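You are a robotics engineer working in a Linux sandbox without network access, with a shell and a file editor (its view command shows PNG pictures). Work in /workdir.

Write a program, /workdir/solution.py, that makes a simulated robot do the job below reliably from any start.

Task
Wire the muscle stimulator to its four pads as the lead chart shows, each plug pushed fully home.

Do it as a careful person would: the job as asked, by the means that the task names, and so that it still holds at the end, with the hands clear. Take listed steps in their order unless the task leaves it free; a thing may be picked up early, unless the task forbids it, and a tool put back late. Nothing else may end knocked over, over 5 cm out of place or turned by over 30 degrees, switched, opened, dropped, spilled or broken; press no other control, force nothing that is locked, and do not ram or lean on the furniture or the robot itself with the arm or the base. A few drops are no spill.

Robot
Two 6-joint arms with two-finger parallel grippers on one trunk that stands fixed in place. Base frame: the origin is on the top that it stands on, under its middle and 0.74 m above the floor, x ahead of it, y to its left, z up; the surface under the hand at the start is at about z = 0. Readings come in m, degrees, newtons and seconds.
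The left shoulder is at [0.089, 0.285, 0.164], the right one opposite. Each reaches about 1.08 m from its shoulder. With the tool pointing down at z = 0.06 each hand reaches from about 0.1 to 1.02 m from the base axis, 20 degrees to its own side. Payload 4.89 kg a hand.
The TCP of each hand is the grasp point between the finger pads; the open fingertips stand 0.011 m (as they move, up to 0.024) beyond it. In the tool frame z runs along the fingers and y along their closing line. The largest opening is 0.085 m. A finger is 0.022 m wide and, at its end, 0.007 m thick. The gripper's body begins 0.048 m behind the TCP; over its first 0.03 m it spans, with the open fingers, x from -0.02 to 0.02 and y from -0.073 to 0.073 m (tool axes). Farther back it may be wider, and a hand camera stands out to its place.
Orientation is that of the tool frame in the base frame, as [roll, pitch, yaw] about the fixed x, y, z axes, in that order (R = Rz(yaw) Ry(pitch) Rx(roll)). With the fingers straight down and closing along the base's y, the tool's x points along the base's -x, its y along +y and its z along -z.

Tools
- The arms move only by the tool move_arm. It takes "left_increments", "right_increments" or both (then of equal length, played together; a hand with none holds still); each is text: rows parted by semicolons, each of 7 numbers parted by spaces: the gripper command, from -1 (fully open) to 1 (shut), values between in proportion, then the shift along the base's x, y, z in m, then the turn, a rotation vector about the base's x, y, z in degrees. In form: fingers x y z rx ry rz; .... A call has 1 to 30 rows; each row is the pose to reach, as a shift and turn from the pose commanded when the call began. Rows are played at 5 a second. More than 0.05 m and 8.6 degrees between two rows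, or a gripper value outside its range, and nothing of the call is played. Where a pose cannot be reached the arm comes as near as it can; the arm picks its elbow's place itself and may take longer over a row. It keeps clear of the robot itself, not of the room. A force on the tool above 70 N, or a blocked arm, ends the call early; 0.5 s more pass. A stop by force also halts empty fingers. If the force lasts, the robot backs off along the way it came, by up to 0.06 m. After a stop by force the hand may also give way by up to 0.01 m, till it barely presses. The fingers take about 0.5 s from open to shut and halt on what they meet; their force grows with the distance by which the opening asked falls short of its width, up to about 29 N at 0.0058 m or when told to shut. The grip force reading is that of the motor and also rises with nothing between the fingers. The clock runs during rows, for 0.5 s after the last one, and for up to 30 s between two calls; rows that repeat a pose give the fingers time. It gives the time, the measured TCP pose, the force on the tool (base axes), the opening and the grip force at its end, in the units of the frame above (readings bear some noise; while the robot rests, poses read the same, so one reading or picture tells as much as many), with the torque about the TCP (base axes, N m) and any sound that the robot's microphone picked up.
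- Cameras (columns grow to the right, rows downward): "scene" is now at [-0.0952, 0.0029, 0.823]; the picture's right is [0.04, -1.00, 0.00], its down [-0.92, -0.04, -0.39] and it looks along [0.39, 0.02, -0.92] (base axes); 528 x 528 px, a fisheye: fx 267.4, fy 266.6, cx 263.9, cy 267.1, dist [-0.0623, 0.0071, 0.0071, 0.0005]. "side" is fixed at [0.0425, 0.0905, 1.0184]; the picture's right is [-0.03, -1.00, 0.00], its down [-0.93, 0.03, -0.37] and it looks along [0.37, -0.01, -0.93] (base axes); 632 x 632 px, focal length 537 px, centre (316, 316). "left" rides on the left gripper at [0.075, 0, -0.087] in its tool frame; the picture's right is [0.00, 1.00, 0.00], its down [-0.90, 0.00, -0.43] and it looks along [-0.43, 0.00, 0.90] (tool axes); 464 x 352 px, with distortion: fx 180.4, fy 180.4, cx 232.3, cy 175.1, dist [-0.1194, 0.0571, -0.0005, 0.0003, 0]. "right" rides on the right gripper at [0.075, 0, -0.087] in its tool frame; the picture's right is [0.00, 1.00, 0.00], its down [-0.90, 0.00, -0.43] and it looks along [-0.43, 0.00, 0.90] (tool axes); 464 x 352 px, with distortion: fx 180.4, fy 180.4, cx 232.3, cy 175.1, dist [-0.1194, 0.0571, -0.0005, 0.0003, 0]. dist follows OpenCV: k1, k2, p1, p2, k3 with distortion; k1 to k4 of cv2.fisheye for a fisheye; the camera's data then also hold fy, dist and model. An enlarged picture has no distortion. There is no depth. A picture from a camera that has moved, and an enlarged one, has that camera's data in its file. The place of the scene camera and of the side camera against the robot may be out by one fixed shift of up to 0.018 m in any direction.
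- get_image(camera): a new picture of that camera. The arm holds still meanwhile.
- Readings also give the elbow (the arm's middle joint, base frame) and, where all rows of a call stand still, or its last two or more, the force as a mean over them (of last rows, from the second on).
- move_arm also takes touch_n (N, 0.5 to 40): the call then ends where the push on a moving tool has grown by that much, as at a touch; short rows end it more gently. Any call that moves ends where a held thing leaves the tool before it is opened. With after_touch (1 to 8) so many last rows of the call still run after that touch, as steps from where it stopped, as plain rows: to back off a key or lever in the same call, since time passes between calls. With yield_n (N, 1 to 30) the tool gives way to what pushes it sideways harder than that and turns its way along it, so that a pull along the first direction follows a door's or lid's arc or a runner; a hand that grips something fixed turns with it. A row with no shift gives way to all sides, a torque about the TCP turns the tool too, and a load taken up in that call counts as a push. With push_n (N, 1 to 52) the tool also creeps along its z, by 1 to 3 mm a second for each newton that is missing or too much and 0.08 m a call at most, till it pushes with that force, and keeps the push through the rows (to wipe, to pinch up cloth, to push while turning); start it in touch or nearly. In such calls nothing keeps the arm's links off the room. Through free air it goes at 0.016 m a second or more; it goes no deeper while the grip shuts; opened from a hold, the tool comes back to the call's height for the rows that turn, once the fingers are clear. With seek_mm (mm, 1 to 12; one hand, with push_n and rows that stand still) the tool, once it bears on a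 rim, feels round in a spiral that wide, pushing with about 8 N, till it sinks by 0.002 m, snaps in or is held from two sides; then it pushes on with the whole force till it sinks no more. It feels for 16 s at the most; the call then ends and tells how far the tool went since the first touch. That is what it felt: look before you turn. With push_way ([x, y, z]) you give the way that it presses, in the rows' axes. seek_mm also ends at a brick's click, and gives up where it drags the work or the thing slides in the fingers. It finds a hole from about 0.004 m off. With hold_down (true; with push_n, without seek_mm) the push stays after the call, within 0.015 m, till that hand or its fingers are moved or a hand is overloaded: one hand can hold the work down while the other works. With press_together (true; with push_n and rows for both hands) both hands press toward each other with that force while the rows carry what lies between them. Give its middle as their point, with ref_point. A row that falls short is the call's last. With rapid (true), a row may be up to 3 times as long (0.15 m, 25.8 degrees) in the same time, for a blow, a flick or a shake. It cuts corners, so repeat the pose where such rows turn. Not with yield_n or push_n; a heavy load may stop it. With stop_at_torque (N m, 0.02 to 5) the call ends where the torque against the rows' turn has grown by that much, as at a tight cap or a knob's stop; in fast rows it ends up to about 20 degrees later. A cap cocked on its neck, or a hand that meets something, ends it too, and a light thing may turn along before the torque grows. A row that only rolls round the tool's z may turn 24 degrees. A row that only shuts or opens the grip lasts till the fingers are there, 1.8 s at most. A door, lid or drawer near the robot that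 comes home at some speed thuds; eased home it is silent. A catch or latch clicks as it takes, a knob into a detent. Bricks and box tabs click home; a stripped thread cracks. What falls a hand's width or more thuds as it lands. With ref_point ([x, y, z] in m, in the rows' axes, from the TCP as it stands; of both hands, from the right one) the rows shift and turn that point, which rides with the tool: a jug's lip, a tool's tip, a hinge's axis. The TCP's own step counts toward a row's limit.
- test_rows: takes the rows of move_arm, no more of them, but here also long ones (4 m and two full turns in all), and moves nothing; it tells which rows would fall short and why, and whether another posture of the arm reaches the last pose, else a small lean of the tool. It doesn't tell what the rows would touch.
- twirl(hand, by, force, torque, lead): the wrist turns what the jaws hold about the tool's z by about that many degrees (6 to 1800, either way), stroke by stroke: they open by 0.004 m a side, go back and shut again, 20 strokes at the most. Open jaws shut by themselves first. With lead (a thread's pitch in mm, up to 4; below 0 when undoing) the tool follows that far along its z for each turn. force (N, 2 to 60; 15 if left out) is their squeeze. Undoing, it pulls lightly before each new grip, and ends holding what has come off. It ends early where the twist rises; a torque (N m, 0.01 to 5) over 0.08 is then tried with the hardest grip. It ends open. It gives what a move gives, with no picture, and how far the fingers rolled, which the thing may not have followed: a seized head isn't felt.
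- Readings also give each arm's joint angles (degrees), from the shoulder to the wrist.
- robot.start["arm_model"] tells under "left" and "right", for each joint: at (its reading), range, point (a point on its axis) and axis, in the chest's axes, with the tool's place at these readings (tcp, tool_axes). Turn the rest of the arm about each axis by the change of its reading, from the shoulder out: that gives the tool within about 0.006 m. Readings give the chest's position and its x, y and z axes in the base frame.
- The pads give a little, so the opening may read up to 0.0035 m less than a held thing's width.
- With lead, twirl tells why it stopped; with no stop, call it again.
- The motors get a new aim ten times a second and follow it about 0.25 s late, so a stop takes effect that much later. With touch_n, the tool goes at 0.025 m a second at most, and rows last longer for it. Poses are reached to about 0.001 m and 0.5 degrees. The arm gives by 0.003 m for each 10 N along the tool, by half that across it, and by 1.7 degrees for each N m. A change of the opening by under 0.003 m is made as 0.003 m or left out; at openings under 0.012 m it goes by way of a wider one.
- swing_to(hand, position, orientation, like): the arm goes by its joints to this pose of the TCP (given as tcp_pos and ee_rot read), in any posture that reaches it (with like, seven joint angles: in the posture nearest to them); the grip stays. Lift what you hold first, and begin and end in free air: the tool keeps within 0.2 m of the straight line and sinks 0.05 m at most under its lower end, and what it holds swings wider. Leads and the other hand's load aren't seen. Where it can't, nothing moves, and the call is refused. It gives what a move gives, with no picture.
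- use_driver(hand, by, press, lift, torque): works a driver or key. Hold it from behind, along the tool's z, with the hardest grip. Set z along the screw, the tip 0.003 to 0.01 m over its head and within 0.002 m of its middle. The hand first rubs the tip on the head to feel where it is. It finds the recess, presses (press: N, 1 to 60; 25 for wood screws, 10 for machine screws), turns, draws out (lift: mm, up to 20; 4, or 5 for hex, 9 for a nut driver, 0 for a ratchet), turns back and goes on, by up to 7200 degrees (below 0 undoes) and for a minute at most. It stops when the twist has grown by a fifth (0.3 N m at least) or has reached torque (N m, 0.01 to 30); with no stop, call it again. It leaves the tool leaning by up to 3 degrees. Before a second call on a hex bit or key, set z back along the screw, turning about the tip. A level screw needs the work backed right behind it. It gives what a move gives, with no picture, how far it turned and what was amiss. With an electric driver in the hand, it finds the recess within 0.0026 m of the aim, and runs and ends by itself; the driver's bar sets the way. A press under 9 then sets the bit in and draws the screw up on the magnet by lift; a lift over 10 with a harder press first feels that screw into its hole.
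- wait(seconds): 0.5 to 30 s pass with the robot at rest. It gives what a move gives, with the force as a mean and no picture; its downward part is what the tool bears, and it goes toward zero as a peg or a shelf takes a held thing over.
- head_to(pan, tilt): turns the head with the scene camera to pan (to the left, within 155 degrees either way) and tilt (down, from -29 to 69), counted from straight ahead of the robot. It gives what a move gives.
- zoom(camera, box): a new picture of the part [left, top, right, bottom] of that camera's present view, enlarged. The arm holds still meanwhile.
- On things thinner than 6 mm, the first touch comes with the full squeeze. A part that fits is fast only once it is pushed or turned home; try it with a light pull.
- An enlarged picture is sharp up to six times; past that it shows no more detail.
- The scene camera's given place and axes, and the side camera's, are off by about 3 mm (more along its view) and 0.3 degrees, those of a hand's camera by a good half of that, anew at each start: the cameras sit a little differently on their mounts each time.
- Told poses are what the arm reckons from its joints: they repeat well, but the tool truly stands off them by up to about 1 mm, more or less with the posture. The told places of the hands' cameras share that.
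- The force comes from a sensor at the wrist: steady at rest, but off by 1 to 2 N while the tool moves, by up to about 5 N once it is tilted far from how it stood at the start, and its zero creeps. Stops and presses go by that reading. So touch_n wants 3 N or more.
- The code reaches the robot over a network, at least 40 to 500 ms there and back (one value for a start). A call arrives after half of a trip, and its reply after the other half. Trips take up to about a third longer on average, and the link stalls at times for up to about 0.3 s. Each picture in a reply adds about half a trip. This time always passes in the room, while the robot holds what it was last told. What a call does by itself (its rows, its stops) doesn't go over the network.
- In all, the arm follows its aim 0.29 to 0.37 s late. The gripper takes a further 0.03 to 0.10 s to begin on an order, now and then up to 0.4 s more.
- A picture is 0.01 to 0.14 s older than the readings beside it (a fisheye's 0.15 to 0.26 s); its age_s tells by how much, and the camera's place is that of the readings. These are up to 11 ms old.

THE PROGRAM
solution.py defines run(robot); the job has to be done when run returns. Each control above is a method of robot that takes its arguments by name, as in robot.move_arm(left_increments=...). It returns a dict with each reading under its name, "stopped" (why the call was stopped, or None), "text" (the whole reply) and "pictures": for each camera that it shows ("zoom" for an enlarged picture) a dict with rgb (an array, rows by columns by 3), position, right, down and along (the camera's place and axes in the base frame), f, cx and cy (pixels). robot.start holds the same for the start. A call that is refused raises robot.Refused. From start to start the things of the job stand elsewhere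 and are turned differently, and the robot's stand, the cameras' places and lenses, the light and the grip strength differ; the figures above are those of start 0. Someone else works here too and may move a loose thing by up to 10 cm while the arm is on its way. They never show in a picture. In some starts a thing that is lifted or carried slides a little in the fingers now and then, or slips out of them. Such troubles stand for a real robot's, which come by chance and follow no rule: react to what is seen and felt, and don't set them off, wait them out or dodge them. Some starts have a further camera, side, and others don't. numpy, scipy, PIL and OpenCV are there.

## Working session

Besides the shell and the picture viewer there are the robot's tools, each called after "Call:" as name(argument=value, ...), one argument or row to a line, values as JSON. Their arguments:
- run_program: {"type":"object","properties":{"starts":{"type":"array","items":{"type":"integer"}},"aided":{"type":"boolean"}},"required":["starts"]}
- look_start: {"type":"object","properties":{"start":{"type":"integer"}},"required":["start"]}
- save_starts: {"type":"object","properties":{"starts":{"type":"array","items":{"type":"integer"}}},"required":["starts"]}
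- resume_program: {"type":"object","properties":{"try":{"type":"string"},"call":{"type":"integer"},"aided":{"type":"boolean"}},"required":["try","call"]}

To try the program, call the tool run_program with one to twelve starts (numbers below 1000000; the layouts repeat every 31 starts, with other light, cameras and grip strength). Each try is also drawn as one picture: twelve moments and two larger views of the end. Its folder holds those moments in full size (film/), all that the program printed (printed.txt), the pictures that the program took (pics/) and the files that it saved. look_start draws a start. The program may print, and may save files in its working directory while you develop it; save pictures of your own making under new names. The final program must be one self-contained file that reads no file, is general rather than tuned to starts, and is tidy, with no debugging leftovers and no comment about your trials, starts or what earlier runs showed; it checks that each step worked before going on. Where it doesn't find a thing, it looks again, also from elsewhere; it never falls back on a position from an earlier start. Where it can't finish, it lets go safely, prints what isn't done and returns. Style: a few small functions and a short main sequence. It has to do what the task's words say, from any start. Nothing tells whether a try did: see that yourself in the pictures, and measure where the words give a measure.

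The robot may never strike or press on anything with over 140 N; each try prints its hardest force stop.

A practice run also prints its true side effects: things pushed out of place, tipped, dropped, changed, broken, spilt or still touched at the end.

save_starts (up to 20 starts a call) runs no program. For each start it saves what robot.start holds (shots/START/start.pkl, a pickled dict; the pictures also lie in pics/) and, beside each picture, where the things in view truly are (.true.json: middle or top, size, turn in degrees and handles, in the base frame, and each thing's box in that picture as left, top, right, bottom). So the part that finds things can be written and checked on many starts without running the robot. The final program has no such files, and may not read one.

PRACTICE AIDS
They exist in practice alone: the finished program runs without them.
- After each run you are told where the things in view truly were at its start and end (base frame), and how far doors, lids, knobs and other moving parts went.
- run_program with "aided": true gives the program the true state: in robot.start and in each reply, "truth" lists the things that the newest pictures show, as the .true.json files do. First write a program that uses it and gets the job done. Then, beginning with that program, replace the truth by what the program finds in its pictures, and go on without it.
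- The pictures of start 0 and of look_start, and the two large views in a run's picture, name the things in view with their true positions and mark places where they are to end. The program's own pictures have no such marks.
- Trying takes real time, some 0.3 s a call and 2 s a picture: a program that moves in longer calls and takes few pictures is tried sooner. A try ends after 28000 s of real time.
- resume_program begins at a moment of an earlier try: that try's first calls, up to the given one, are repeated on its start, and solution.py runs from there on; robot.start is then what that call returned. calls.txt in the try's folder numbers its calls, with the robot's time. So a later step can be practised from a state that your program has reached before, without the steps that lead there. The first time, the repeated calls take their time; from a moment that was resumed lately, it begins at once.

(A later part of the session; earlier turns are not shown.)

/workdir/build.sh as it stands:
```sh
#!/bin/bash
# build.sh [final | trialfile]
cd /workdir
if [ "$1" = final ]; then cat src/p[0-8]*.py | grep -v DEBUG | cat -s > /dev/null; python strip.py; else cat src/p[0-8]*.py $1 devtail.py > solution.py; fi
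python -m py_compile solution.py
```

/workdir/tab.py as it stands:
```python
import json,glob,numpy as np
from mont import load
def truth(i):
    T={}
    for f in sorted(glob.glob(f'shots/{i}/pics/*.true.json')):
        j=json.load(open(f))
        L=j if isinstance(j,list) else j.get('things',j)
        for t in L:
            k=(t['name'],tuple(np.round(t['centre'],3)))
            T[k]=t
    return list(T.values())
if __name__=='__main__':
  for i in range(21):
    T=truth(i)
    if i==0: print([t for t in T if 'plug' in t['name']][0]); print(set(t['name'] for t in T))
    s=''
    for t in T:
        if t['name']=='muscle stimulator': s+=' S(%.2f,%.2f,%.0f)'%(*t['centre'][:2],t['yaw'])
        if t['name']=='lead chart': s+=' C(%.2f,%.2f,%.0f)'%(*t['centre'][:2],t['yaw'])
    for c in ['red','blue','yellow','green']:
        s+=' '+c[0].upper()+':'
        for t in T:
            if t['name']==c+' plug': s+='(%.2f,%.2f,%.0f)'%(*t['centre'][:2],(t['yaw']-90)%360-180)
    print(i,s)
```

```bash
cd /workdir; cat src/p4_plugs.py src/p5_cords.py src/p6_main.py devtail.py
```

```text
# ---------------------------------------------------------------- taking a plug

GAPE = 0.026
LEANS = {'pad': (48, 42, 55, 36), 'output': (7, 14, 22, 4)}


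def tool_axes(way, across, lean):
    """Tool axes with the fingers leaning from 'across' toward 'way', and the camera on that side."""
    way, side, across = plug_axes(way, across).T
    z = np.sin(np.radians(lean)) * way + np.cos(np.radians(lean)) * across
    return np.c_[np.cross(side, z), side, z]


def grasp_pose(spot, lean, behind, height):
    """TCP pose with the pads' lowest corner at this height, this far behind a spot on the table."""
    R = tool_axes(heading(spot[3]), -UP, lean)
    corner = at_height(spot[:2], height) - behind * heading(spot[3])
    return corner - R @ [-PAD_HALF * np.sign(lean), 0, FINGERTIP], R


def plug_grasp(plug, lean):
    """TCP pose that takes a lying plug by the rear part of its body."""
    rise, slope = PLUG_RADIUS - 0.0004, np.radians(lean)
    ahead = min(rise / np.tan(slope), 2 * PAD_HALF * np.cos(slope))
    return grasp_pose(plug, lean, 0.006 + (ahead - rise * np.tan(slope)) / 2, 0.0004)


def planned_hold(lean):
    """The middle and the axis, in the tool frame, of a plug taken with this lean."""
    p, R = plug_grasp(np.zeros(4), lean)
    return (PLUG_RADIUS * UP - p) @ R, X @ R


def in_base(pose, hold):
    return pose[0] + pose[1] @ hold[0], pose[1] @ hold[1]


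def backed(pose, distance):
    return shifted(pose, -distance * pose[1][:, 2])


def grasp_room(scene, hand, colour, grasp, opening, own):
    """The least gap round the hand as it comes down on a lead, whose own half width is given."""
    gaps = [room(scene, hand, *(backed(grasp, distance) for distance in (0, 0.045, 0.09)))]
    for other, marks in scene.marks.items():
        x, y, z = ((at_height(marks, 0.003) - grasp[0]) @ grasp[1]).T
        apart = np.max([abs(x) - PAD_HALF, abs(y) - opening / 2 - 0.007, z - FINGERTIP], 0)
        gaps.append(0.004 + 3 * apart[(abs(y) > own) | (other != colour)].min(initial=1))
    return min(gaps)


def plug_room(scene, lead, plug, lean):
    return grasp_room(scene, 'right', lead.colour, plug_grasp(plug, lean), GAPE, 0.011)


def usable_leans(scene, lead, end):
    """The leans of the fingers with which this end can be put in, the best first."""
    leans = [lean for lean in LEANS[end] if choose_across(scene, lead, end, planned_hold(lean)) is not None]
    if not leans:
        raise Trouble(f'the {lead.colour} lead\'s {end} is out of reach')
    return leans


def choose_plug(scene, lead, end):
    """(plug, lean) for this end, such that a loose second plug can be taken after it; or None."""
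    plugs, hole = scene.plugs[lead.colour], scene.hole(lead, 'pad')[0]
    if not lead.seated and (len(plugs) < 2 or not near(np.array(plugs), [hole], 0.52).all()):
        return None
    leans, later = usable_leans(scene, lead, end), usable_leans(scene, lead, 'output')

    def gap(option):
        second = [other for other in plugs if other is not option[0]]
        return min([plug_room(scene, lead, *option)]
                   + [max(plug_room(scene, lead, other, lean) for lean in later) for other in second])
    return best_of([(0.002 * rank + distance_to(plug, [hole]) / 1000, (plug, lean))
                    for plug in plugs for rank, lean in enumerate(leans)], gap)


def sight(arm, colour, spot, z, finder):
    """Of the poses that the finder picks out in the hand camera's view, the one most like this spot."""
    step = 0.001
    xy = grid(spot[:2] - 0.06, spot[:2] + 0.06, step)
    view = top_view([arm.look(at_height(spot[:2], z), 2.2)], at_height(xy, z))
    found = [other for other in finder(lead_mask(view, colour, step), xy, step, spot[3] + np.arange(-30, 31, 3))
             if near(other, [spot], 0.03)]
    if not found:
        raise Trouble(f'the {colour} lead is not where it was')
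    return min(found, key=lambda other: np.linalg.norm(other[:2] - spot[:2]) + abs(other[3] - spot[3]) / 2000)


def come_down(arm, scene, grasp):
    """Lower the open fingers to a grasp on the table, feeling for anything beneath them."""
    if clearance(scene, arm.hand, grasp) < -0.012:
        raise Trouble('there is no room for the hand')
    arm.go(shifted(backed(grasp, 0.012), 0.01 * UP), 0.03)
    arm.play(straight(arm.told, grasp, 0.004), touch_n=6)
    if np.linalg.norm(arm.pose[0] - grasp[0]) > 0.0028:
        raise Trouble('something lies in the way of the fingers')


def pick_plug(arm, scene, colour, plug, lean):
    """Pick a plug off the table; gives its middle and axis in the tool frame."""
    arm.opening = GAPE
    travel(arm, scene, backed(plug_grasp(plug, lean), 0.09))
    plug = sight(arm, colour, plug, PLUG_RADIUS, find_plugs)
    come_down(arm, scene, plug_grasp(plug, lean))
    middle = at_height(plug[:2], PLUG_RADIUS)
    middle = fit_plug(arm.look(middle, 4.5), colour, middle, heading(plug[3]), (0.003, 0.003, 0.002, 5))
    hold = (middle - arm.pose[0]) @ arm.pose[1] * [1, 0, 1], unit(np.cross(UP @ arm.pose[1], Y))
    DEBUG.append(('hold', *hold))
    arm.take()
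    arm.go(shifted(arm.told, 0.08 * UP), 0.02)
    return check_hold(arm, colour, hold)


def check_hold(arm, colour, hold):
    """How the plug sits in the fingers now."""
    if not 0.009 < arm.width < 0.0135:
        raise Trouble(f'the {colour} plug is not in the fingers')
    pic = arm.look(in_base(arm.pose, hold)[0] + 0.003 * arm.pose[1] @ hold[1], 4.5)
    hold = hold[0] * [1, 0, 1] + finger_middle(pic, arm.pose, arm.width) * Y, hold[1]
    middle, axis = in_base(arm.pose, hold)
    slid = (fit_plug(pic, colour, middle, axis, (0.004, 0.001, 0.0002, 0.01)) - middle) @ axis
    return hold[0] + slid * hold[1], hold[1]


def let_go(arm, opening=GAPE):
    arm.grip(opening)
    arm.taken_at, clear = None, backed(arm.told, 0.04)
    arm.play(straight(arm.told, clear, 0.02) + straight(clear, shifted(clear, 0.06 * UP), 0.03))


# ---------------------------------------------------------------- plugging in

MISSES = ((0, 0), (0, 1.6), (0, -1.6)), ((0, 0.8), (0, 3.2), (0, -3.2)), ((1.4, 0), (-1.4, 0), (0, -0.8))


def entry_pose(hold, hole, way, across, depth):
    """TCP pose that puts the held pin's tip this deep into a hole, with the fingers leaning to 'across'."""
    R = plug_axes(way, across) @ plug_axes(hold[1], UP).T
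    return hole + (depth - PIN - BODY / 2) * way - R @ hold[0], R


def viewpoints(hold, end, hole, way, across):
    """Poses from which the hand camera takes in the whole thing, and from which it aims."""
    pose = entry_pose(hold, hole, way, across, 0)
    if end == 'pad':
        return shifted(pose, 0.13 * UP - 0.06 * across), shifted(pose, 0.04 * UP)
    return shifted(pose, 0.05 * way + 0.13 * UP), shifted(pose, 0.025 * way + 0.068 * UP)


def stretch(hand, pose):
    """The share of its length that the arm needs for a pose."""
    q = inverse(hand, pose)
    return 9 if q is None else np.cos(np.radians(q[2] / 2))


def choose_across(scene, lead, end, hold):
    """The way that the fingers lean to at the hole, or None if they have no room there."""
    hole, way = scene.hole(lead, end)
    if end == 'pad':
        options = [(abs(a - 90) / 30000, heading(a)) for a in range(-90, 270, 15)]
    else:
        options = [(abs(a) / 5000, turn(way, a) @ -UP) for a in range(-20, 51, 5)]

    def gap(across):
        poses = [entry_pose(hold, hole, way, across, depth) for depth in (-0.012, PIN - 0.004)]
        poses += viewpoints(hold, end, hole, way, across)
        return min(room(scene, 'right', *poses), 0.015) - max(0, *(stretch('right', p) - 0.96 for p in poses)) / 3
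    return best_of(options, gap, least=-0.008)


def carry(arm, scene, lead, end, hold):
    """Bring the held plug over its hole and find the thing again there; gives the way the fingers lean to."""
    for _ in range(3):
        across, via, before = choose_across(scene, lead, end, hold), [], scene.poses[end]
        if across is None:
            raise Trouble(f'there is no room to put the {lead.colour} plug in')
        goal = viewpoints(hold, end, *scene.hole(lead, end), across)[0]
        if lead.seated and np.linalg.norm(goal[0] - arm.told[0]) > 0.2:
            anchor = scene.hole(lead, *lead.seated)[0]
            tops = [(at_height(anchor[:2], z), goal[1]) for z in (0.38, 0.34, 0.3, 0.26, 0.22)]
            via = [top for top in tops if clearance(scene, arm.hand, top) > 0][:1]
        travel(arm, scene, goal, via, 0.035)
        pic = arm.look(placed(before, [0, 0, 0.04]), 1.25)
        pose = find_flat([pic], end, before[:2] - 0.12, before[:2] + 0.12, before[3] + np.arange(-30, 31, 3), 0.3)
        if pose is None:
            raise Trouble(f'the {THINGS[end]} is not where it was')
        scene.poses[end] = pose
        scene.map_obstacles()
        if np.linalg.norm(pose[:2] - before[:2]) < 0.03 and abs(pose[3] - before[3]) < 10:
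            scene.poses[end] = fit_flat(pic, end, pose)
            return across
    raise Trouble(f'the {THINGS[end]} does not keep still')


def depth_of(arm, hold, hole, way):
    middle, axis = in_base(arm.pose, hold)
    return (middle + (BODY / 2 + PIN) * axis - hole) @ way


def find_hole(arm, scene, lead, end, hold, across):
    """Aim by the hand camera and try the pin lightly at and round that aim, till it enters; gives the hold."""
    rise = 0.068 * UP * (end == 'output')
    for misses in MISSES:
        hole, way = scene.hole(lead, end)
        arm.go(viewpoints(hold, end, hole, way, across)[1], 0.03)
        middle = hole if end == 'pad' else placed(scene.poses[end], [0.01, 0, CASE_TOP])
        scene.poses[end] = fit_flat(arm.look(middle, 2 if end == 'pad' else 1.5), end, scene.poses[end])
        hold = check_hold(arm, lead.colour, hold)
        hole, way = scene.hole(lead, end)
        before = entry_pose(hold, hole, way, across, -0.012)
        lead_in = straight(arm.told, shifted(before, rise), 0.03) + straight(shifted(before, rise), before, 0.025)
        for miss in misses:
            aim = hole + plug_axes(way, across)[:, 1:] @ miss / 1000
            arm.follow(lead_in + [entry_pose(hold, aim, way, across, -0.003)])
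            arm.play(straight(arm.told, entry_pose(hold, aim, way, across, 0.006), 0.0016), touch_n=10)
            DEBUG.append(('peck', lead.colour, end, miss, round(float(depth_of(arm, hold, hole, way)) * 1e3, 1), hold))
            if depth_of(arm, hold, hole, way) > 0.0032:
                return hold
            lead_in = [entry_pose(hold, aim, way, across, -0.005)]
        arm.follow([before] + straight(before, shifted(before, rise), 0.025))
    raise Trouble(f'the {lead.colour} plug does not enter its hole')


def push_home(arm, scene, lead, end, hold):
    hole, way = scene.hole(lead, end)
    left = PIN - depth_of(arm, hold, hole, way)
    arm.play([shifted(arm.pose, (left + 0.005) * way)])
    DEBUG.append(('pushed', round(float(depth_of(arm, hold, hole, way)) * 1e3, 1), arm.force @ way))
    arm.play([arm.pose])
    DEBUG.append(('resid', (in_base(arm.pose, hold)[0] + BODY / 2 * in_base(arm.pose, hold)[1] - hole) @ plug_axes(way, arm.pose[1][:, 2]) * 1e3))


def wire_end(arm, scene, lead, end, plug, lean):
    hold = pick_plug(arm, scene, lead.colour, plug, lean)
    across = carry(arm, scene, lead, end, hold)
    hold = find_hole(arm, scene, lead, end, hold, across)
    push_home(arm, scene, lead, end, hold)
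    DEBUG.append(arm.look(in_base(arm.pose, hold)[0], 4.5)['f'])
    let_go(arm)
    lead.seated.add(end)


# ---------------------------------------------------------------- moving a lead by its cord

PINCH = 0.016


def choose_pinch(scene, lead):
    """(hand, spot, lean, length of cord to the nearest loose plug): mid-cord, or near the plug of a half-wired lead."""
    marks, plugs = scene.marks[lead.colour], scene.plugs[lead.colour]
    if not scene.cords[lead.colour]:
        raise Trouble(f'the {lead.colour} lead is not in view')
    if lead.seated:
        wanted, ends = 0.09, plugs or [marks[distance_to(marks, scene.hole(lead, *lead.seated)[:1]).argmax()]]
    else:
        wanted, ends = CORD / 2, plugs or [marks[marks[:, 0].argmin()]]
    options = []
    for spot, hand, flip, lean in product(scene.cords[lead.colour], MIRROR, (0, 180), (0, -20, 20)):
        hang = float(distance_to(spot, ends))
        cost = abs(hang - wanted) / 5 + abs(lean) / 8000 + 0.004 * (spot[1] * MIRROR[hand][1] > 0.15)
        options.append((cost, (hand, spot + [0, 0, 0, flip], lean, min(hang, CORD / 2))))

    def gap(option):
        hand, spot, lean, _ = option
        grasp = grasp_pose(spot, lean, 0, 0)
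        return min(grasp_room(scene, hand, lead.colour, grasp, PINCH, 0.006),
                   clearance(scene, hand, shifted(grasp, 0.35 * UP)))
    choice = best_of(options, gap)
    if choice is None:
        raise Trouble(f'there is no room to take the {lead.colour} lead')
    return choice


def landings(scene, lead, hang):
    """(cost, place) pairs: free places for the plugs of a lead whose cord is laid out along the place's heading."""
    hard = np.vstack([scene.clutter, POST_BALLS[[0, -1], :2]]
                     + [footprint(scene.poses[end], box)[:, :2] for end, box in (('pad', BOARD), ('output', CASE))])
    soft = np.vstack([marks for colour, marks in scene.marks.items() if colour != lead.colour])
    xy = grid((0.12, -0.34), (0.5, 0.3), 0.02).reshape(-1, 2)
    far = distance_to(xy, scene.hole(lead, 'pad')[:1])
    for yaw in range(-90, 91, 15):
        line = xy[:, None] + np.linspace(-0.035, hang + 0.02, 10)[:, None] * heading(yaw)[:2]
        gaps = [distance_to(line, points, 0.1) for points in (hard, soft)]
        plugs, cord = np.minimum(*gaps)[:, :3].min(1), gaps[0].min(1)
        costs = (np.maximum(0.075 - plugs, 0) + np.maximum(0.05 - cord, 0) / 2 + np.maximum(far - 0.25, 0) / 10
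                 + np.maximum(0.04 - gaps[1], 0).mean(1) / 3 + abs(yaw) / 30000)
        for k in np.flatnonzero((plugs > 0.035) & (cord > 0.015) & (far < 0.42)):
            yield costs[k], np.r_[xy[k], 0, yaw]


def plan_carry(scene, lead, hand, grasp, hang):
    """Poses that lift a pinched cord, carry it over everything and lay it out where its plugs can be taken."""
    height = hang + 0.17 if lead.seated else min(CORD - hang + 0.19, 0.52)
    top = next(pose for z in (height, height - 0.06, 0.35) if inverse(hand, pose := shifted(grasp, z * UP)) is not None)
    leans = {end: usable_leans(scene, lead, end) for end in THINGS if end not in lead.seated}
    anchors = [scene.hole(lead, end)[0] for end in lead.seated]

    def poses(option):
        place, side = option
        R, way = tool_axes(heading(place[3] + side), -UP, 0), heading(place[3])
        corners = [top, (at_height(place[:2], top[0][2]), R), (at_height(place[:2], hang + 0.05), R),
                   (at_height(place[:2], FINGERTIP + 0.006) + (hang + 0.04) * way, R)]
        return [pose for a, b in zip(corners, corners[1:]) for pose in straight(a, b, 0.025)]

    def gap(option):
        plugs = [option[0] + [*side * heading(option[0][3] + 90), 180] for side in (-0.025, 0.025)]
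        gaps = [max(room(scene, 'right', *(backed(plug_grasp(plug, lean), distance) for distance in (0, 0.09)))
                    for lean in leans[end]) for plug in plugs for end in leans]
        if min(gaps) < 0:
            return -1
        path = poses(option)
        slack = [CORD - hang - 0.04 - np.linalg.norm(pose[0] - anchor) for pose in path for anchor in anchors]
        return min(*gaps, room(scene, hand, *path[::-2]), *slack)
    options = sorted(landings(scene, lead, hang), key=lambda pair: pair[0])[:400]
    choice = best_of([(cost, (place, side)) for cost, place in options for side in (90, -90)], gap)
    if choice is None:
        raise Trouble(f'there is no free place for the {lead.colour} lead')
    DEBUG.append(('landing', choice))
    return top, poses(choice)


def move_lead(arms, scene, lead):
    """Carry a lead by its cord to where the right hand can take its plugs."""
    hand, spot, lean, hang = choose_pinch(scene, lead)
    DEBUG.append(('pinch', hand, spot, lean, hang))
    top, path = plan_carry(scene, lead, hand, grasp_pose(spot, lean, 0, 0), hang)
    arm = arms[hand]
    arm.opening = PINCH
    travel(arm, scene, backed(grasp_pose(spot, lean, 0, 0), 0.09))
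    spot = sight(arm, lead.colour, spot, 0.0015, lambda *view: find_cord(*view, 0.003))
    come_down(arm, scene, grasp_pose(spot, lean, 0, -0.001))
    arm.take()
    arm.go(shifted(arm.told, 0.05 * UP), 0.01, touch_n=12)
    DEBUG.append(arm.look(arm.pose[0] + 0.02 * arm.pose[1][:, 2], 3)['f'])
    arm.go(top, 0.02)
    DEBUG.append(arm.look()['f'])
    arm.follow(path)
    let_go(arm, PINCH)


# ---------------------------------------------------------------- the job

def buried(scene, lead):
    """How much other leads lie over this one: where two cross, more shows of the upper."""
    own = scene.marks[lead.colour]
    return sum(near(marks, own, 0.004).sum() - near(own, marks, 0.004).sum() > 2
               for colour, marks in scene.marks.items() if colour != lead.colour)


def next_end(lead):
    return 'output' if 'pad' in lead.seated else 'pad'


def work(arms, scene, lead):
    """Seat the lead's next plug, or else move the lead to where that can be done."""
    choice = choose_plug(scene, lead, next_end(lead)) if lead.setbacks % 3 < 2 else None
    DEBUG.append(('work', lead.colour, next_end(lead), choice))
    if choice:
        wire_end(arms['right'], scene, lead, next_end(lead), *choice)
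    else:
        move_lead(arms, scene, lead)
        lead.setbacks += lead.setbacks % 3 == 2


def next_lead(scene):
    """A half-wired lead first, then one near the right hand that no other lies over."""
    def rank(lead):
        marks = scene.marks[lead.colour]
        left = not len(marks) or marks[:, 1].mean() > scene.poses['pad'][1] + 0.1
        return lead.setbacks // 3, not lead.seated, left, buried(scene, lead), -PADS[lead.pad][1]
    return min((lead for lead in scene.leads if len(lead.seated) < 2), key=rank, default=None)


def withdraw(arm, scene):
    """Put back what the hand holds, and park the arm."""
    if arm.taken_at is not None:
        with suppress(Trouble):
            arm.play(straight(arm.told, shifted(arm.told, 0.03 * UP), 0.02))
            travel(arm, scene, shifted(arm.taken_at, 0.04 * UP), step=0.03)
            arm.play(straight(arm.told, shifted(arm.taken_at, 0.003 * UP), 0.005), touch_n=6)
    if arm.taken_at is not None or arm.pose[0][2] < 0.07:
        let_go(arm)
    if abs(arm.q - PARK).max() > 3:
        park(arm, scene)


def run(robot):
    arms, head = {hand: Arm(robot, hand) for hand in MIRROR}, Head(robot)
    for arm in arms.values():
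        arm.opening = GAPE
        arm.follow(swung(arm.hand, arm.q, PARK, 0.045))
    head.aim(0)
    leads = read_wiring(head)
    for _ in range(DEV_STEPS):
        scene = survey(head, leads)
        DEBUG.append([head.look(footprint(scene.poses[end], box, 0.04))['f'] for end, box in (('pad', BOARD), ('output', (-0.12, 0.06, -0.11, 0.11))) if any(end in l.seated for l in leads)])
        lead = next_lead(scene)
        if lead is None:
            break
        try:
            work(arms, scene, lead)
        except Trouble as trouble:
            print(f'{lead.colour} lead: {trouble}')
            lead.setbacks += 1
        for arm in arms.values():
            withdraw(arm, scene)
    print([(lead.colour, lead.seated) for lead in leads])


DEV_STEPS = 14


# ---- dev wrapper
import pickle, time, sys
np.set_printoptions(precision=4, suppress=True, linewidth=220)
_LOG = open('log.txt', 'w', buffering=1)
class _D(list):
    def append(self, x): print('   ', x, file=_LOG)
DEBUG = _D()
class _Spy:
    def __init__(s, r): s.r, s.start, s.Refused, s.n, s.calls, s.last, s.t0 = r, r.start, r.Refused, 0, 0, r.start, time.time()
    def __getattr__(s, name):
        def call(**kw):
            out = getattr(s.r, name)(**kw); s.calls += 1
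            f = sys._getframe(1); who = []
            while f and len(who) < 4:
                if f.f_code.co_name not in ('play', 'follow', 'go', '<listcomp>', 'call', '<lambda>'): who.append(f.f_code.co_name)
                f = f.f_back
            who = '<'.join(who[:3])
            if name == 'move_arm':
                s.last = out; h = 'left' if 'left_increments' in kw else 'right'
                print(s.calls, f"t{out['t']:.0f}", who, h[0], np.array(out[h+'_tcp_pos']), np.round(out[h+'_ee_rot']).astype(int).tolist(), 'F', out[h+'_wrist_force'], 'w', out[h+'_width'], out[h+'_finger_force'], out['stopped'] or '', file=_LOG)
            elif name == 'zoom':
                pic = out['pictures']['zoom']; s.n += 1
                pickle.dump({'pic': pic, 'who': who, 'cam': kw['camera'], 'truth': out.get('truth'), 'read': {k: v for k, v in s.last.items() if k not in ('pictures', 'truth', 'arm_model')}}, open(f'z{s.n:03d}.pkl', 'wb'))
                print(s.calls, f'z{s.n:03d}', who, kw['camera'], f'real {time.time()-s.t0:.0f}', file=_LOG)
            return out
        return call
_run = globals().get('trial') or run
_print = print
def print(*a, **k):
    _print(*a, **k)
    if 'file' not in k: _print('##', *a, file=_LOG)
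def run(robot):
    _run(_Spy(robot))
```

```bash
cd /workdir; ./build.sh; python tab.py | head -80; cat tv.py zz.py
```

```text
{'name': 'red plug', 'centre': [0.204, -0.156, 0.006], 'size': [0.012, 0.012, 0.052], 'yaw': -102.0, 'tilt': 90, 'foot_top_z': [-0.001, 0.013], 'box': [442, 414, 450, 442]}
{'blue plug', 'green lead', 'leaflet', 'blue lead', 'red lead', 'yellow plug', 'yellow lead', 'lead chart', 'red plug', 'muscle stimulator', 'green plug'}
0  C(0.58,-0.09,-85) S(0.37,0.20,-82) R:(0.20,-0.16,-12)(0.19,-0.20,-6) B:(0.23,-0.24,39)(0.24,-0.30,20) Y:(0.17,0.35,11)(0.18,0.31,11) G:(0.29,0.41,20)(0.31,0.37,17)
1  C(0.55,0.21,-82) S(0.37,0.42,-80) R:(0.29,0.00,11)(0.30,-0.04,11) B:(0.14,-0.08,6)(0.14,-0.12,6) Y:(0.11,0.61,30)(0.13,0.57,30) G:(0.24,0.59,-12)(0.23,0.55,-12)
2  S(0.35,0.49,-92) C(0.53,0.22,-88) R:(0.11,0.15,40)(0.14,0.11,39) B:(0.24,0.04,0)(0.24,-0.00,0) Y:(0.29,0.78,-11)(0.28,0.73,-11) G:(0.17,0.66,-6)(0.17,0.62,-6)
3  C(0.62,0.04,-86) S(0.38,0.20,-96) R:(0.20,-0.19,-32)(0.18,-0.23,-32) B:(0.33,-0.29,0)(0.33,-0.34,0) Y:(0.23,0.53,21)(0.25,0.49,21) G:(0.14,0.24,37)
4  C(0.59,0.17,-94) S(0.37,0.42,-80) R:(0.31,0.11,15)(0.32,0.06,15) B:(0.12,0.01,-6)(0.12,-0.04,-6) Y:(0.12,0.64,-32)(0.10,0.60,-32) G:(0.25,0.51,-21)(0.23,0.46,-21)
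5  C(0.50,0.28,-108) R:(0.28,0.00,-23)(0.26,-0.04,-23) B:(0.17,-0.10,-25)(0.15,-0.14,-25) Y:(0.16,0.69,-9)(0.16,0.64,-9) G:(0.33,0.58,12)(0.34,0.54,12)
6  C(0.49,0.31,-83) R:(0.10,0.13,-32)(0.07,0.10,-39) B:(0.16,0.01,-9)(0.16,-0.04,-17) Y:(0.31,0.84,10)(0.32,0.79,10) G:(0.19,0.66,-16)(0.17,0.62,-16)
7  C(0.57,0.09,-89) R:(0.36,0.01,17)(0.37,-0.03,17) B:(0.17,-0.05,-31)(0.14,-0.09,-31) Y:(0.17,0.57,-21)(0.15,0.53,-21) G:(0.31,0.57,17)(0.32,0.53,17)
8  C(0.61,0.18,-84) R:(0.14,0.09,-20)(0.13,0.05,-20) B:(0.37,-0.12,-19)(0.36,-0.16,-19) Y:(0.31,0.68,-16)(0.30,0.64,-15) G:(0.18,0.57,17)(0.19,0.53,18)
9  C(0.62,-0.05,-88) S(0.35,0.22,-85) R:(0.22,-0.19,18)(0.24,-0.23,18) B:(0.36,-0.32,35)(0.39,-0.36,35) Y:(0.33,0.54,8)(0.34,0.49,8) G:(0.17,0.34,7)(0.17,0.29,7)
10  C(0.58,0.02,-72) S(0.37,0.19,-96) R:(0.35,-0.20,4)(0.36,-0.25,4) B:(0.31,-0.28,6)(0.32,-0.33,6) Y:(0.28,0.49,-29)(0.26,0.45,-29) G:(0.12,0.30,3)(0.12,0.25,3)
11  C(0.57,0.19,-85) S(0.34,0.39,-89) R:(0.18,-0.00,-7)(0.18,-0.05,-7) B:(0.35,-0.10,-16)(0.34,-0.14,-16) Y:(0.33,0.71,-25)(0.31,0.67,-25) G:(0.20,0.48,-12)(0.19,0.44,-12)
12  C(0.59,0.17,-90) R:(0.18,0.05,-3)(0.18,0.00,-3) B:(0.34,-0.03,7)(0.35,-0.07,7) Y:(0.25,0.76,21)(0.27,0.71,21) G:(0.22,0.65,3)(0.23,0.60,3)
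13  S(0.36,0.46,-87) C(0.61,0.29,-92) R:(0.15,0.12,-17)(0.14,0.07,-17) B:(0.21,0.06,-5)(0.20,0.01,-5) Y:(0.11,0.64,-15) G:(0.27,0.64,35)(0.30,0.60,35)
14  C(0.49,0.28,-83) S(0.33,0.44,-88) R:(0.12,0.12,32)(0.15,0.09,32) B:(0.25,-0.03,16)(0.27,-0.07,16) Y:(0.15,0.68,-23)(0.13,0.64,-23) G:(0.18,0.57,-37)(0.16,0.54,-37)
15  S(0.36,0.41,-86) C(0.60,0.26,-86) R:(0.36,0.01,-26)(0.34,-0.04,-26) B:(0.12,0.00,-20)(0.10,-0.04,-20) Y:(0.25,0.67,37)(0.28,0.64,37) G:(0.23,0.59,-1)(0.23,0.55,-1)
16  C(0.51,0.25,-102) S(0.33,0.39,-94) R:(0.15,0.02,30)(0.17,-0.02,30) B:(0.21,-0.11,-19)(0.19,-0.15,-19) Y:(0.15,0.58,31)(0.17,0.54,31) G:(0.15,0.48,31)(0.18,0.45,31)
17  C(0.61,0.26,-94) R:(0.15,0.14,-25)(0.13,0.10,-25) B:(0.27,-0.02,-26)(0.25,-0.07,-26) Y:(0.25,0.73,26)(0.27,0.69,26) G:(0.25,0.57,21)(0.26,0.53,21)
18  C(0.59,0.20,-101) R:(0.22,0.09,17)(0.23,0.04,17) B:(0.21,-0.02,-36)(0.18,-0.05,-36) Y:(0.24,0.71,27)(0.26,0.67,27) G:(0.23,0.54,-7)(0.23,0.50,-7)
19  C(0.55,0.18,-101) S(0.31,0.35,-90) R:(0.23,-0.05,17)(0.24,-0.10,17) B:(0.08,-0.13,-5)(0.08,-0.17,-5) Y:(0.33,0.62,-14)(0.32,0.57,-14) G:(0.23,0.50,-21)(0.21,0.46,-21)
20  C(0.47,0.24,-78) R:(0.08,0.15,-18)(0.07,0.11,-18) B:(0.14,-0.02,11)(0.15,-0.07,11) Y:(0.09,0.61,14)(0.10,0.57,14) G:(0.27,0.66,4)(0.28,0.62,4)
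import pickle,time,glob
exec(''.join(open(f).read() for f in sorted(glob.glob('src/p[0-8]*.py'))))
np.set_printoptions(precision=1,suppress=True,linewidth=200)
def P(run,n): return pickle.load(open(f'runs/{run}/{n}.pkl','rb'))
def survey_data(i):
    D=[P(f'012_start{i}',f's{k}') for k in (0,1,2,3)]; T={}
    for d in D:
        for t in d['truth']: T[(t['name'],tuple(t['centre']))]=t
    return [d['pic'] for d in D[1:]],list(T.values())
def show(ims,cols,name='v/m.png'):
    ims=[np.uint8(np.clip(i,0,255)) for i in ims]; ims=[np.dstack([i]*3) if i.ndim==2 else i for i in ims]
    H=max(i.shape[0] for i in ims);W=max(i.shape[1] for i in ims)
    ims=[cv2.copyMakeBorder(i,0,H-i.shape[0]+2,0,W-i.shape[1]+2,0) for i in ims]
    while len(ims)%cols: ims.append(ims[0]*0)
    cv2.imwrite(name,np.vstack([np.hstack(ims[i:i+cols]) for i in range(0,len(ims),cols)])[...,::-1])
def vis(V): return np.exp(V)*150-12
def Z(run,n): return P(run,f'z{n:03d}')
def scene_of(run,n,seated={}):
    from tv1 import FakeHead,mkleads
    leads=mkleads()
    for l in leads: l.seated=set(seated.get(l.colour,()))
    chart=[z for z in (Z(run,k) for k in range(1,6)) if z['who'].startswith('look<look_at_chart')][-1]['pic']
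    pics=[Z(run,n+k)['pic'] for k in range(3)]
    return survey(FakeHead(pics,chart),leads),pics
def gaps(scene,hand,pose):
    q=inverse(hand,pose)
    if q is None: return None
    (_, links, base), tool = forward(hand, q), hand_balls(pose); balls = np.vstack([tool, links])
    g=[scene.wall - 0.005 - (balls[:, 1] + balls[:, 3]).max(), np.subtract(*np.vstack([tool[~FINGER_BALLS], links])[:, 2:].T).min() + 0.01]
    for tree, top in scene.obstacles: g.append((np.hypot(tree.query(balls[:, :2])[0], np.maximum(balls[:, 2] - top, 0)) - balls[:, 3]).min())
    for ours, theirs, kept in ((balls[:len(tool) + 6], base, 0.036), (tool, links[-9:], 0.03),(tool, links[8:14], 0.03), (balls, OTHER_ARM[hand], 0.028),(balls,POST_BALLS,0)):
        g.append((cdist(ours[:, :3], theirs[:, :3]) - ours[:, 3:] - theirs[:, 3]).min() - kept)
    return np.round(q).astype(int).tolist(),np.round(np.array(g)*1e3).astype(int).tolist()
def tcp(z,h='right'): return np.array(z['read'][h+'_tcp_pos']),Rotation.from_euler('xyz',z['read'][h+'_ee_rot'],degrees=True).as_matrix()
import sys,pickle,cv2,numpy as np
run=sys.argv[1]; cols=int(sys.argv[2]); sc=float(sys.argv[3]); ims=[]
for n in sys.argv[4:]:
    r=run
    if ':' in n: r,n=n.split(':')
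    im=pickle.load(open(f'runs/{r}/z{int(n):03d}.pkl','rb'))['pic']['rgb']; im=cv2.resize(im,None,fx=sc,fy=sc,interpolation=cv2.INTER_AREA); cv2.putText(im,n,(3,14),0,0.5,(255,0,255),1); ims.append(im)
H=max(i.shape[0] for i in ims);W=max(i.shape[1] for i in ims)
ims=[cv2.copyMakeBorder(i,0,H-i.shape[0]+2,0,W-i.shape[1]+2,0) for i in ims]
while len(ims)%cols: ims.append(ims[0]*0)
cv2.imwrite('v/m.png',np.vstack([np.hstack(ims[i:i+cols]) for i in range(0,len(ims),cols)])[...,::-1])
```

Call:
run_program(
  starts=[11,1],
  aided=true,
)

```text
start 11: the program ran to its end; ended at 561 s after 366 calls; force stops 0; side effects: none; picture: runs/018_start11/film.png
truly, at the start (base frame, m): red lead middle [0.328, -0.045, 0.002]; red plug middle [0.185, -0.004, 0.006], turned -97.0 degrees; red plug middle [0.179, -0.05, 0.006], turned -97.0 degrees; blue lead middle [0.486, -0.162, 0.002]; blue plug middle [0.35, -0.1, 0.006], turned -106.0 degrees; blue plug middle [0.338, -0.144, 0.006], turned -106.0 degrees; yellow lead middle [0.453, 0.624, 0.002]; yellow plug middle [0.329, 0.707, 0.006], turned -115.0 degrees; yellow plug middle [0.309, 0.665, 0.006], turned -115.0 degrees; green lead middle [0.34, 0.429, 0.002]; green plug middle [0.2, 0.481, 0.006], turned -102.0 degrees; green plug middle [0.191, 0.437, 0.006], turned -102.0 degrees; lead chart middle [0.575, 0.189, 0.089], turned -85.0 degrees; muscle stimulator middle [0.336, 0.394, 0.038], turned -89.0 degrees; clear tube middle [0.345, -0.225, 0.064], turned 180.0 degrees; pad board middle [0.261, 0.154, 0.014], turned -94.0 degrees
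truly, at the end (base frame, m): red lead middle [0.233, 0.3, 0.028]; red plug middle [0.272, 0.447, 0.035], turned 99.0 degrees; red plug middle [0.227, 0.201, 0.04], turned -25.0 degrees; blue lead middle [0.288, 0.281, 0.076]; blue plug middle [0.295, 0.107, 0.04], turned 40.0 degrees; blue plug middle [0.279, 0.404, 0.036], turned 97.0 degrees; yellow lead middle [0.254, 0.227, 0.047]; yellow plug middle [0.284, 0.361, 0.036], turned -88.0 degrees; yellow plug middle [0.221, 0.111, 0.04], turned 135.0 degrees; green lead middle [0.312, 0.263, 0.056]; green plug middle [0.286, 0.317, 0.035], turned -131.0 degrees; green plug middle [0.3, 0.197, 0.04], turned -141.0 degrees
green lead: something lies in the way of the fingers
green lead: something lies in the way of the fingers
[('red', {'output', 'pad'}), ('blue', {'output', 'pad'}), ('yellow', {'output', 'pad'}), ('green', {'output', 'pad'})]

start 1: the program crashed; ended at 1 s after 1 calls; force stops 0; side effects: none; picture: runs/018_start1/film.png
truly, at the start (base frame, m): red lead middle [0.443, 0.006, 0.002]; red plug middle [0.294, 0.0, 0.006], turned -79.0 degrees; red plug middle [0.303, -0.045, 0.006], turned -79.0 degrees; blue lead middle [0.286, -0.086, 0.002]; blue plug middle [0.136, -0.079, 0.006], turned -84.0 degrees; blue plug middle [0.142, -0.125, 0.006], turned -84.0 degrees; yellow lead middle [0.248, 0.668, 0.002]; yellow plug middle [0.109, 0.613, 0.006], turned -60.0 degrees; yellow plug middle [0.133, 0.573, 0.006], turned -60.0 degrees; green lead middle [0.379, 0.563, 0.002]; green plug middle [0.238, 0.594, 0.006], turned -102.0 degrees; green plug middle [0.228, 0.55, 0.006], turned -102.0 degrees; pad board middle [0.329, 0.163, 0.014], turned -85.0 degrees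; lead chart middle [0.548, 0.214, 0.089], turned -82.0 degrees; clear tube middle [0.345, -0.225, 0.064], turned 180.0 degrees; muscle stimulator middle [0.368, 0.42, 0.037], turned -80.0 degrees
truly, at the end (base frame, m): red lead middle [0.443, 0.006, 0.002]; red plug middle [0.294, 0.0, 0.006], turned -79.0 degrees; red plug middle [0.303, -0.045, 0.006], turned -79.0 degrees; blue lead middle [0.286, -0.086, 0.002]; blue plug middle [0.136, -0.079, 0.006], turned -84.0 degrees; blue plug middle [0.142, -0.125, 0.006], turned -84.0 degrees; yellow lead middle [0.248, 0.668, 0.002]; yellow plug middle [0.109, 0.613, 0.006], turned -60.0 degrees; yellow plug middle [0.133, 0.573, 0.006], turned -60.0 degrees; green lead middle [0.379, 0.563, 0.002]; green plug middle [0.238, 0.594, 0.006], turned -102.0 degrees; green plug middle [0.228, 0.55, 0.006], turned -102.0 degrees; pad board middle [0.329, 0.163, 0.014], turned -85.0 degrees; lead chart middle [0.548, 0.214, 0.089], turned -82.0 degrees; clear tube middle [0.345, -0.225, 0.064], turned 180.0 degrees; muscle stimulator middle [0.368, 0.42, 0.037], turned -80.0 degrees
Traceback (most recent call last):
  File "solution.py", line 1273, in run
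    _run(_Spy(robot))
    ~~~~^^^^^^^^^^^^^
  File "solution.py", line 1219, in run
    arm.follow(swung(arm.hand, arm.q, PARK, 0.045))
    ~~~~~~~~~~^^^^^^^^^^^^^^^^^^^^^^^^^^^^^^^^^^^^^
  File "solution.py", line 534, in follow
    raise Trouble(f'the {self.hand} arm did not get there: {self.stopped}')
<run_path>.Trouble: the right arm did not get there: None
```

View /workdir/runs/018_start11/film.png

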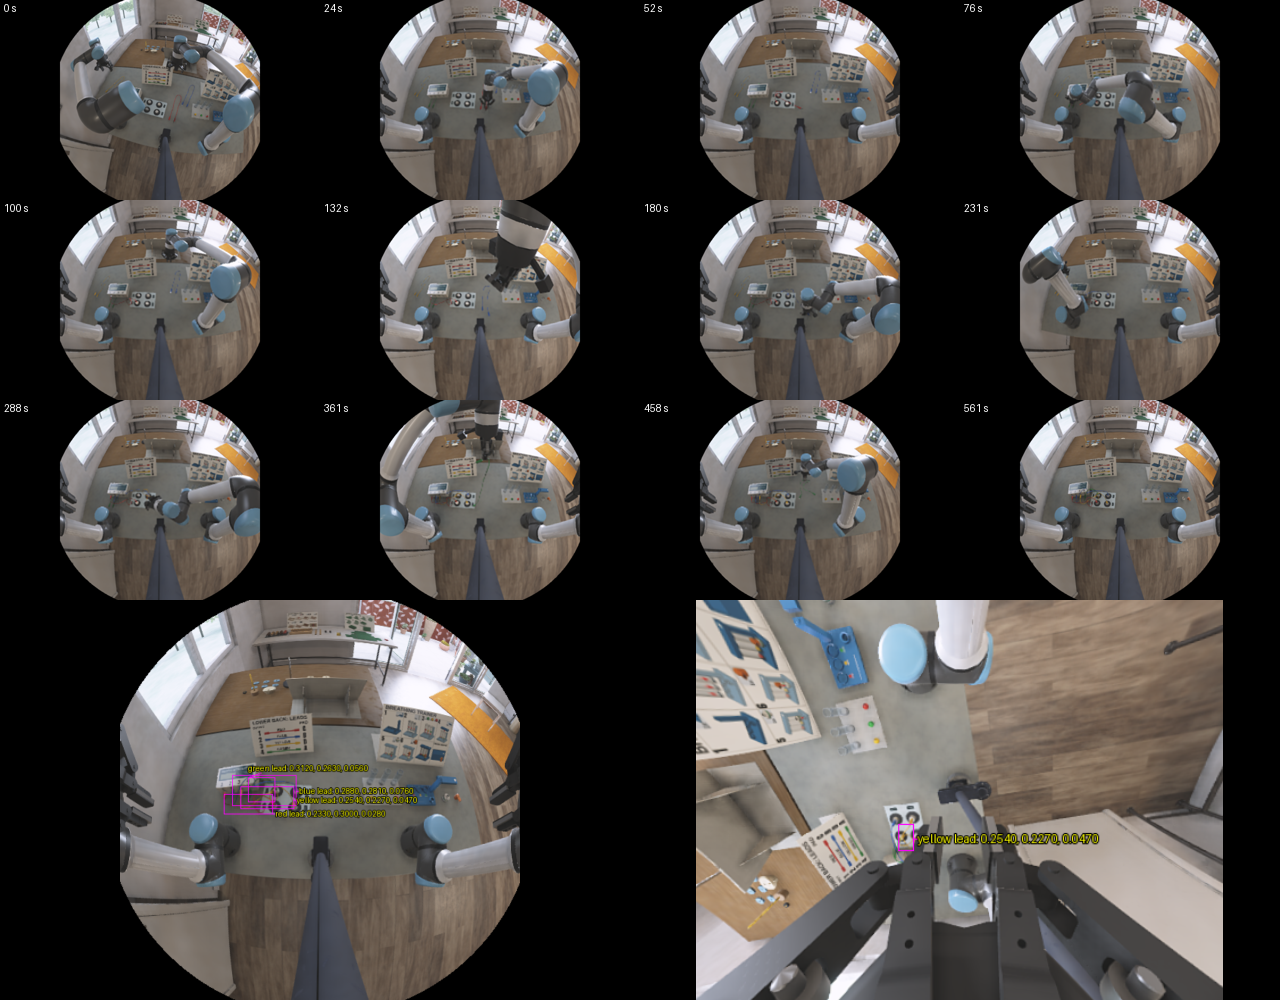

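```bash
cd /workdir; cat runs/018_start1/log.txt; grep -v "^[0-9]" runs/018_start11/log.txt | cut -c1-200 | grep -v "'pad', 0\.\|'output', 0\." | head -150; tail -2 runs/018_start11/log.txt
```

```text
1 t1 run<run<<module> r [0.3385 0.0634 0.3565] [180, 0, -172] F [0.3, -0.2, -0.8] w 0.0259 0.0 
    ('pad', np.float32(0.8))
    ('output', np.float32(0.61))
    [[0.82 0.68 0.61 0.67]
 [0.66 0.86 0.73 0.86]
 [0.68 0.78 0.8  0.79]
 [0.68 0.85 0.74 0.91]]
    [[0.67 0.83 0.83 0.84]
 [0.66 0.85 0.73 0.88]
 [0.67 0.87 0.74 0.94]
 [0.81 0.72 0.64 0.71]]
    ('pad', np.float32(0.8))
    ('output', np.float32(0.61))
    []
    ('work', 'red', 'pad', (array([  0.183,  -0.053,   0.   , 170.   ]), 42))
    ('plug', np.float64(1.0), array([-1.258 ,  0.7132, -2.7922,  0.3133, -0.066 ]))
    ('hold', array([-0.0053, -0.    ,  0.0249]), array([ 0.742 , -0.    ,  0.6704]))
    ('plug', np.float64(0.71), array([ 0.0623,  0.1377, -0.0389, -0.001 ,  0.0366]))
    ('pad', np.float32(0.63))
    ('flat', np.float64(0.92), array([ 0.2615,  0.1564, -0.0012, -3.6604, -0.2824, -0.0302]))
    ('flat', np.float64(0.85), array([ 0.2614,  0.1566, -0.0007, -3.5789, -0.2086, -0.0813]))
    ('plug', np.float64(0.71), array([-0.2889, -0.0611, -0.4268, -0.    ,  0.3667]))
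    ('peck', 'red', 'pad', (0, 0), 3.9, (array([-0.0054,  0.0013,  0.0247]), array([ 0.742 , -0.    ,  0.6704])))
    ('pushed', 14.3, np.float64(-9.7))
    ('resid', array([0.2165, 0.1193, 0.6627]))
    788.0
    ('pad', np.float32(0.71))
    ('output', np.float32(0.61))
    [1890.5]
    ('work', 'red', 'output', (array([  0.1905,   0.004 ,   0.    , 240.    ]), 7))
    ('plug', np.float64(1.0), array([ 0.4193,  0.363 , -3.3297,  0.001 ,  0.0047]))
    ('hold', array([ 0.0069, -0.    ,  0.0235]), array([ 0.9928, -0.    ,  0.1201]))
    ('plug', np.float64(0.8), array([ 0.4437, -0.0582, -0.1584, -0.0015, -0.0735]))
    ('output', np.float32(0.61))
    ('flat', np.float64(1.0), array([ 0.3366,  0.3941, -0.0012,  1.2487,  0.3281, -0.1118]))
    ('flat', np.float64(1.0), array([ 0.3365,  0.3943, -0.0014,  1.1966,  0.4553, -0.3535]))
    ('plug', np.float64(0.71), array([-1.0179,  0.026 , -0.1319, -0.0012, -0.118 ]))
    ('peck', 'red', 'output', (0, 0), 3.4, (array([0.0063, 0.0017, 0.0235]), array([ 0.9928, -0.    ,  0.1201])))
    ('pushed', 15.3, np.float64(-5.315292619099439))
    ('resid', array([ 1.0225, -1.4269,  0.9308]))
    794.7
    ('pad', np.float32(0.78))
    ('output', np.float32(0.66))
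    [1890.5, 1735.0]
    ('work', 'blue', 'pad', None)
    ('pinch', 'right', array([  0.588,  -0.173,   0.   , 150.   ]), 0, 0.2410850472343733)
    ('landing', (array([ 0.12, -0.06,  0.  ,  0.  ]), 90))
    519.3
    170.3
    ('pad', np.float32(0.78))
    ('output', np.float32(0.66))
    [1880.2, 1735.0]
    ('work', 'blue', 'pad', (array([  0.1785,  -0.02  ,   0.    , 180.    ]), 48))
    ('plug', np.float64(1.0), array([-0.2055,  0.2644, -3.4106, -0.1317,  0.0112]))
    ('hold', array([-0.0059, -0.    ,  0.0261]), array([ 0.6678, -0.    ,  0.7443]))
    ('plug', np.float64(0.73), array([ 0.5938, -0.0039, -0.0649, -0.0003,  0.0045]))
    ('pad', np.float32(0.69))
    ('flat', np.float64(0.84), array([ 0.2582,  0.1549, -0.0022, -3.6486,  0.0072, -0.2663]))
    ('flat', np.float64(0.83), array([ 0.2584,  0.1543, -0.0012, -3.584 , -0.0676, -0.2235]))
    ('plug', np.float64(0.7), array([-0.8365,  0.0473,  0.0434, -0.    , -0.0801]))
    ('peck', 'blue', 'pad', (0, 0), 4.7, (array([-0.006 ,  0.0019,  0.0259]), array([ 0.6678, -0.    ,  0.7443])))
    ('pushed', 15.0, np.float64(-14.4))
    ('resid', array([0.9748, 0.0408, 1.1596]))
    790.1
    ('pad', np.float32(0.78))
    ('output', np.float32(0.66))
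    [1880.2, 1735.0]
    ('work', 'blue', 'output', (array([  0.135 ,  -0.0695,   0.    , 220.    ]), 7))
    ('plug', np.float64(1.0), array([-0.9587, -0.3701, -5.0449, -1.2576,  0.0276]))
    ('hold', array([0.0054, 0.    , 0.0248]), array([ 0.9928, -0.    ,  0.1201]))
    ('plug', np.float64(0.74), array([-0.4904, -0.0267, -0.264 ,  0.    , -0.1345]))
    ('output', np.float32(0.71))
    ('flat', np.float64(0.99), array([ 0.342 ,  0.3918, -0.0015, -2.7446,  0.3996, -0.0487]))
    ('flat', np.float64(0.98), array([ 0.3418,  0.3914, -0.0017, -2.7591,  0.4927, -0.2295]))
    ('plug', np.float64(0.64), array([-0.202 ,  0.1646, -0.172 , -0.0006, -0.1779]))
    ('peck', 'blue', 'output', (0, 0), 3.4, (array([0.0047, 0.002 , 0.0247]), array([ 0.9928, -0.    ,  0.1201])))
    ('pushed', 14.7, np.float64(-9.352999254981805))
    ('resid', array([-0.1262, -0.3331,  2.1588]))
    794.7
    ('pad', np.float32(0.78))
    ('output', np.float32(0.6))
    [1890.5, 1678.7]
    ('work', 'yellow', 'pad', None)
    ('pinch', 'left', array([0.5415, 0.568 , 0.    , 0.    ]), 0, 0.24840742742518793)
    ('landing', (array([ 0.14, -0.06,  0.  ,  0.  ]), -90))
    519.3
    170.3
    ('pad', np.float32(0.78))
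    ('output', np.float32(0.6))
    [1890.5, 1678.7]
    ('work', 'yellow', 'pad', (array([  0.2085,   0.013 ,   0.    , 170.    ]), 48))
    ('plug', np.float64(1.0), array([-1.4805,  0.4742, -3.0442,  0.1781, -0.0599]))
    ('hold', array([-0.0067,  0.    ,  0.025 ]), array([ 0.6704, -0.    ,  0.742 ]))
    ('plug', np.float64(0.77), array([-0.0773,  0.1138,  0.2595, -0.0005, -0.3814]))
    ('pad', np.float32(0.67))
    ('flat', np.float64(0.79), array([ 0.2628,  0.1565, -0.0028, -3.5497, -0.0641,  0.0476]))
    ('flat', np.float64(0.71), array([ 0.2618,  0.1559, -0.0015, -3.5927, -0.1441,  0.0512]))
    ('plug', np.float64(0.48), array([ 0.4781,  0.5623, -0.357 ,  0.    , -0.4086]))
    ('peck', 'yellow', 'pad', (0, 0), 4.4, (array([-0.0065,  0.0011,  0.0253]), array([ 0.6704, -0.    ,  0.742 ])))
    ('pushed', 14.9, np.float64(-8.0))
    ('resid', array([0.9753, 0.348 , 0.862 ]))
    790.1
    ('pad', np.float32(0.75))
    ('output', np.float32(0.6))
    [1890.5, 1678.7]
    ('work', 'yellow', 'output', (array([  0.1545,  -0.0905,   0.    , 220.    ]), 7))
    ('plug', np.float64(1.0), array([-0.9654, -0.1804, -5.2356,  0.7195,  0.0342]))
    ('hold', array([0.0045, 0.    , 0.025 ]), array([ 0.993 , -0.    ,  0.1184]))
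    ('plug', np.float64(0.76), array([ 0.2712, -0.108 , -0.2159, -0.0001, -0.0898]))
    ('output', np.float32(0.68))
    ('flat', np.float64(1.0), array([ 0.3471,  0.3901, -0.0014, -4.2409,  0.4115, -0.0665]))
    ('flat', np.float64(1.0), array([ 0.3471,  0.39  , -0.0016, -4.2814,  0.4847, -0.2256]))
    ('plug', np.float64(0.7), array([-0.4502, -0.0114, -0.2168, -0.0001, -0.096 ]))
    ('peck', 'yellow', 'output', (0, 0), 3.8, (array([0.0044, 0.002 , 0.025 ]), array([ 0.993 , -0.    ,  0.1184])))
    ('pushed', 14.3, np.float64(-10.291524227658662))
    ('resid', array([-0.0563,  0.777 ,  2.0421]))
    794.7
    ('pad', np.float32(0.73))
    ('output', np.float32(0.63))
    [1880.2, 1706.4]
    ('work', 'green', 'pad', None)
    ('pinch', 'left', array([  0.2355,   0.4795,   0.    , 170.    ]), 20, 0.03059411708155671)
    ('landing', (array([ 0.22, -0.04,  0.  ,  0.  ]), 90))
    519.3
    170.3
    ('pad', np.float32(0.67))
    ('output', np.float32(0.62))
    [1890.5, 1830.2]
    ('work', 'green', 'pad', None)
    ('pinch', 'right', array([ 0.3915, -0.1925,  0.    , 60.    ]), -20, 0.20606855655339573)
    ('landing', (array([ 0.22, -0.04,  0.  ,  0.  ]), 90))
## green lead: something lies in the way of the fingers
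    ('pad', np.float32(0.67))
    ('output', np.float32(0.62))
    [1890.5, 1830.2]
    ('work', 'green', 'pad', None)
    ('pinch', 'right', array([ 0.39 , -0.191,  0.   , 60.   ]), -20, 0.20194368026754403)
    ('landing', (array([ 0.22, -0.04,  0.  ,  0.  ]), 90))
## green lead: something lies in the way of the fingers
    ('pad', np.float32(0.67))
    ('output', np.float32(0.62))
    [1890.5, 1830.2]
    ('work', 'green', 'pad', None)
    ('pinch', 'right', array([ 0.3975, -0.1655,  0.    , 80.    ]), 0, 0.18721177847560777)
    ('landing', (array([ 0.24, -0.04,  0.  ,  0.  ]), 90))
    519.3
    170.3
    ('pad', np.float32(0.67))
    ('output', np.float32(0.62))
    [1890.5, 1830.2]
    ('work', 'green', 'pad', (array([  0.33  ,  -0.1325,   0.    , 260.    ]), 48))
366 t561 travel<park<withdraw r [-0.0388 -0.213   0.6717] [180, 0, -100] F [0.3, 0.4, -0.5] w 0.0255 0.0 
## [('red', {'output', 'pad'}), ('blue', {'output', 'pad'}), ('yellow', {'output', 'pad'}), ('green', {'output', 'pad'})]
```

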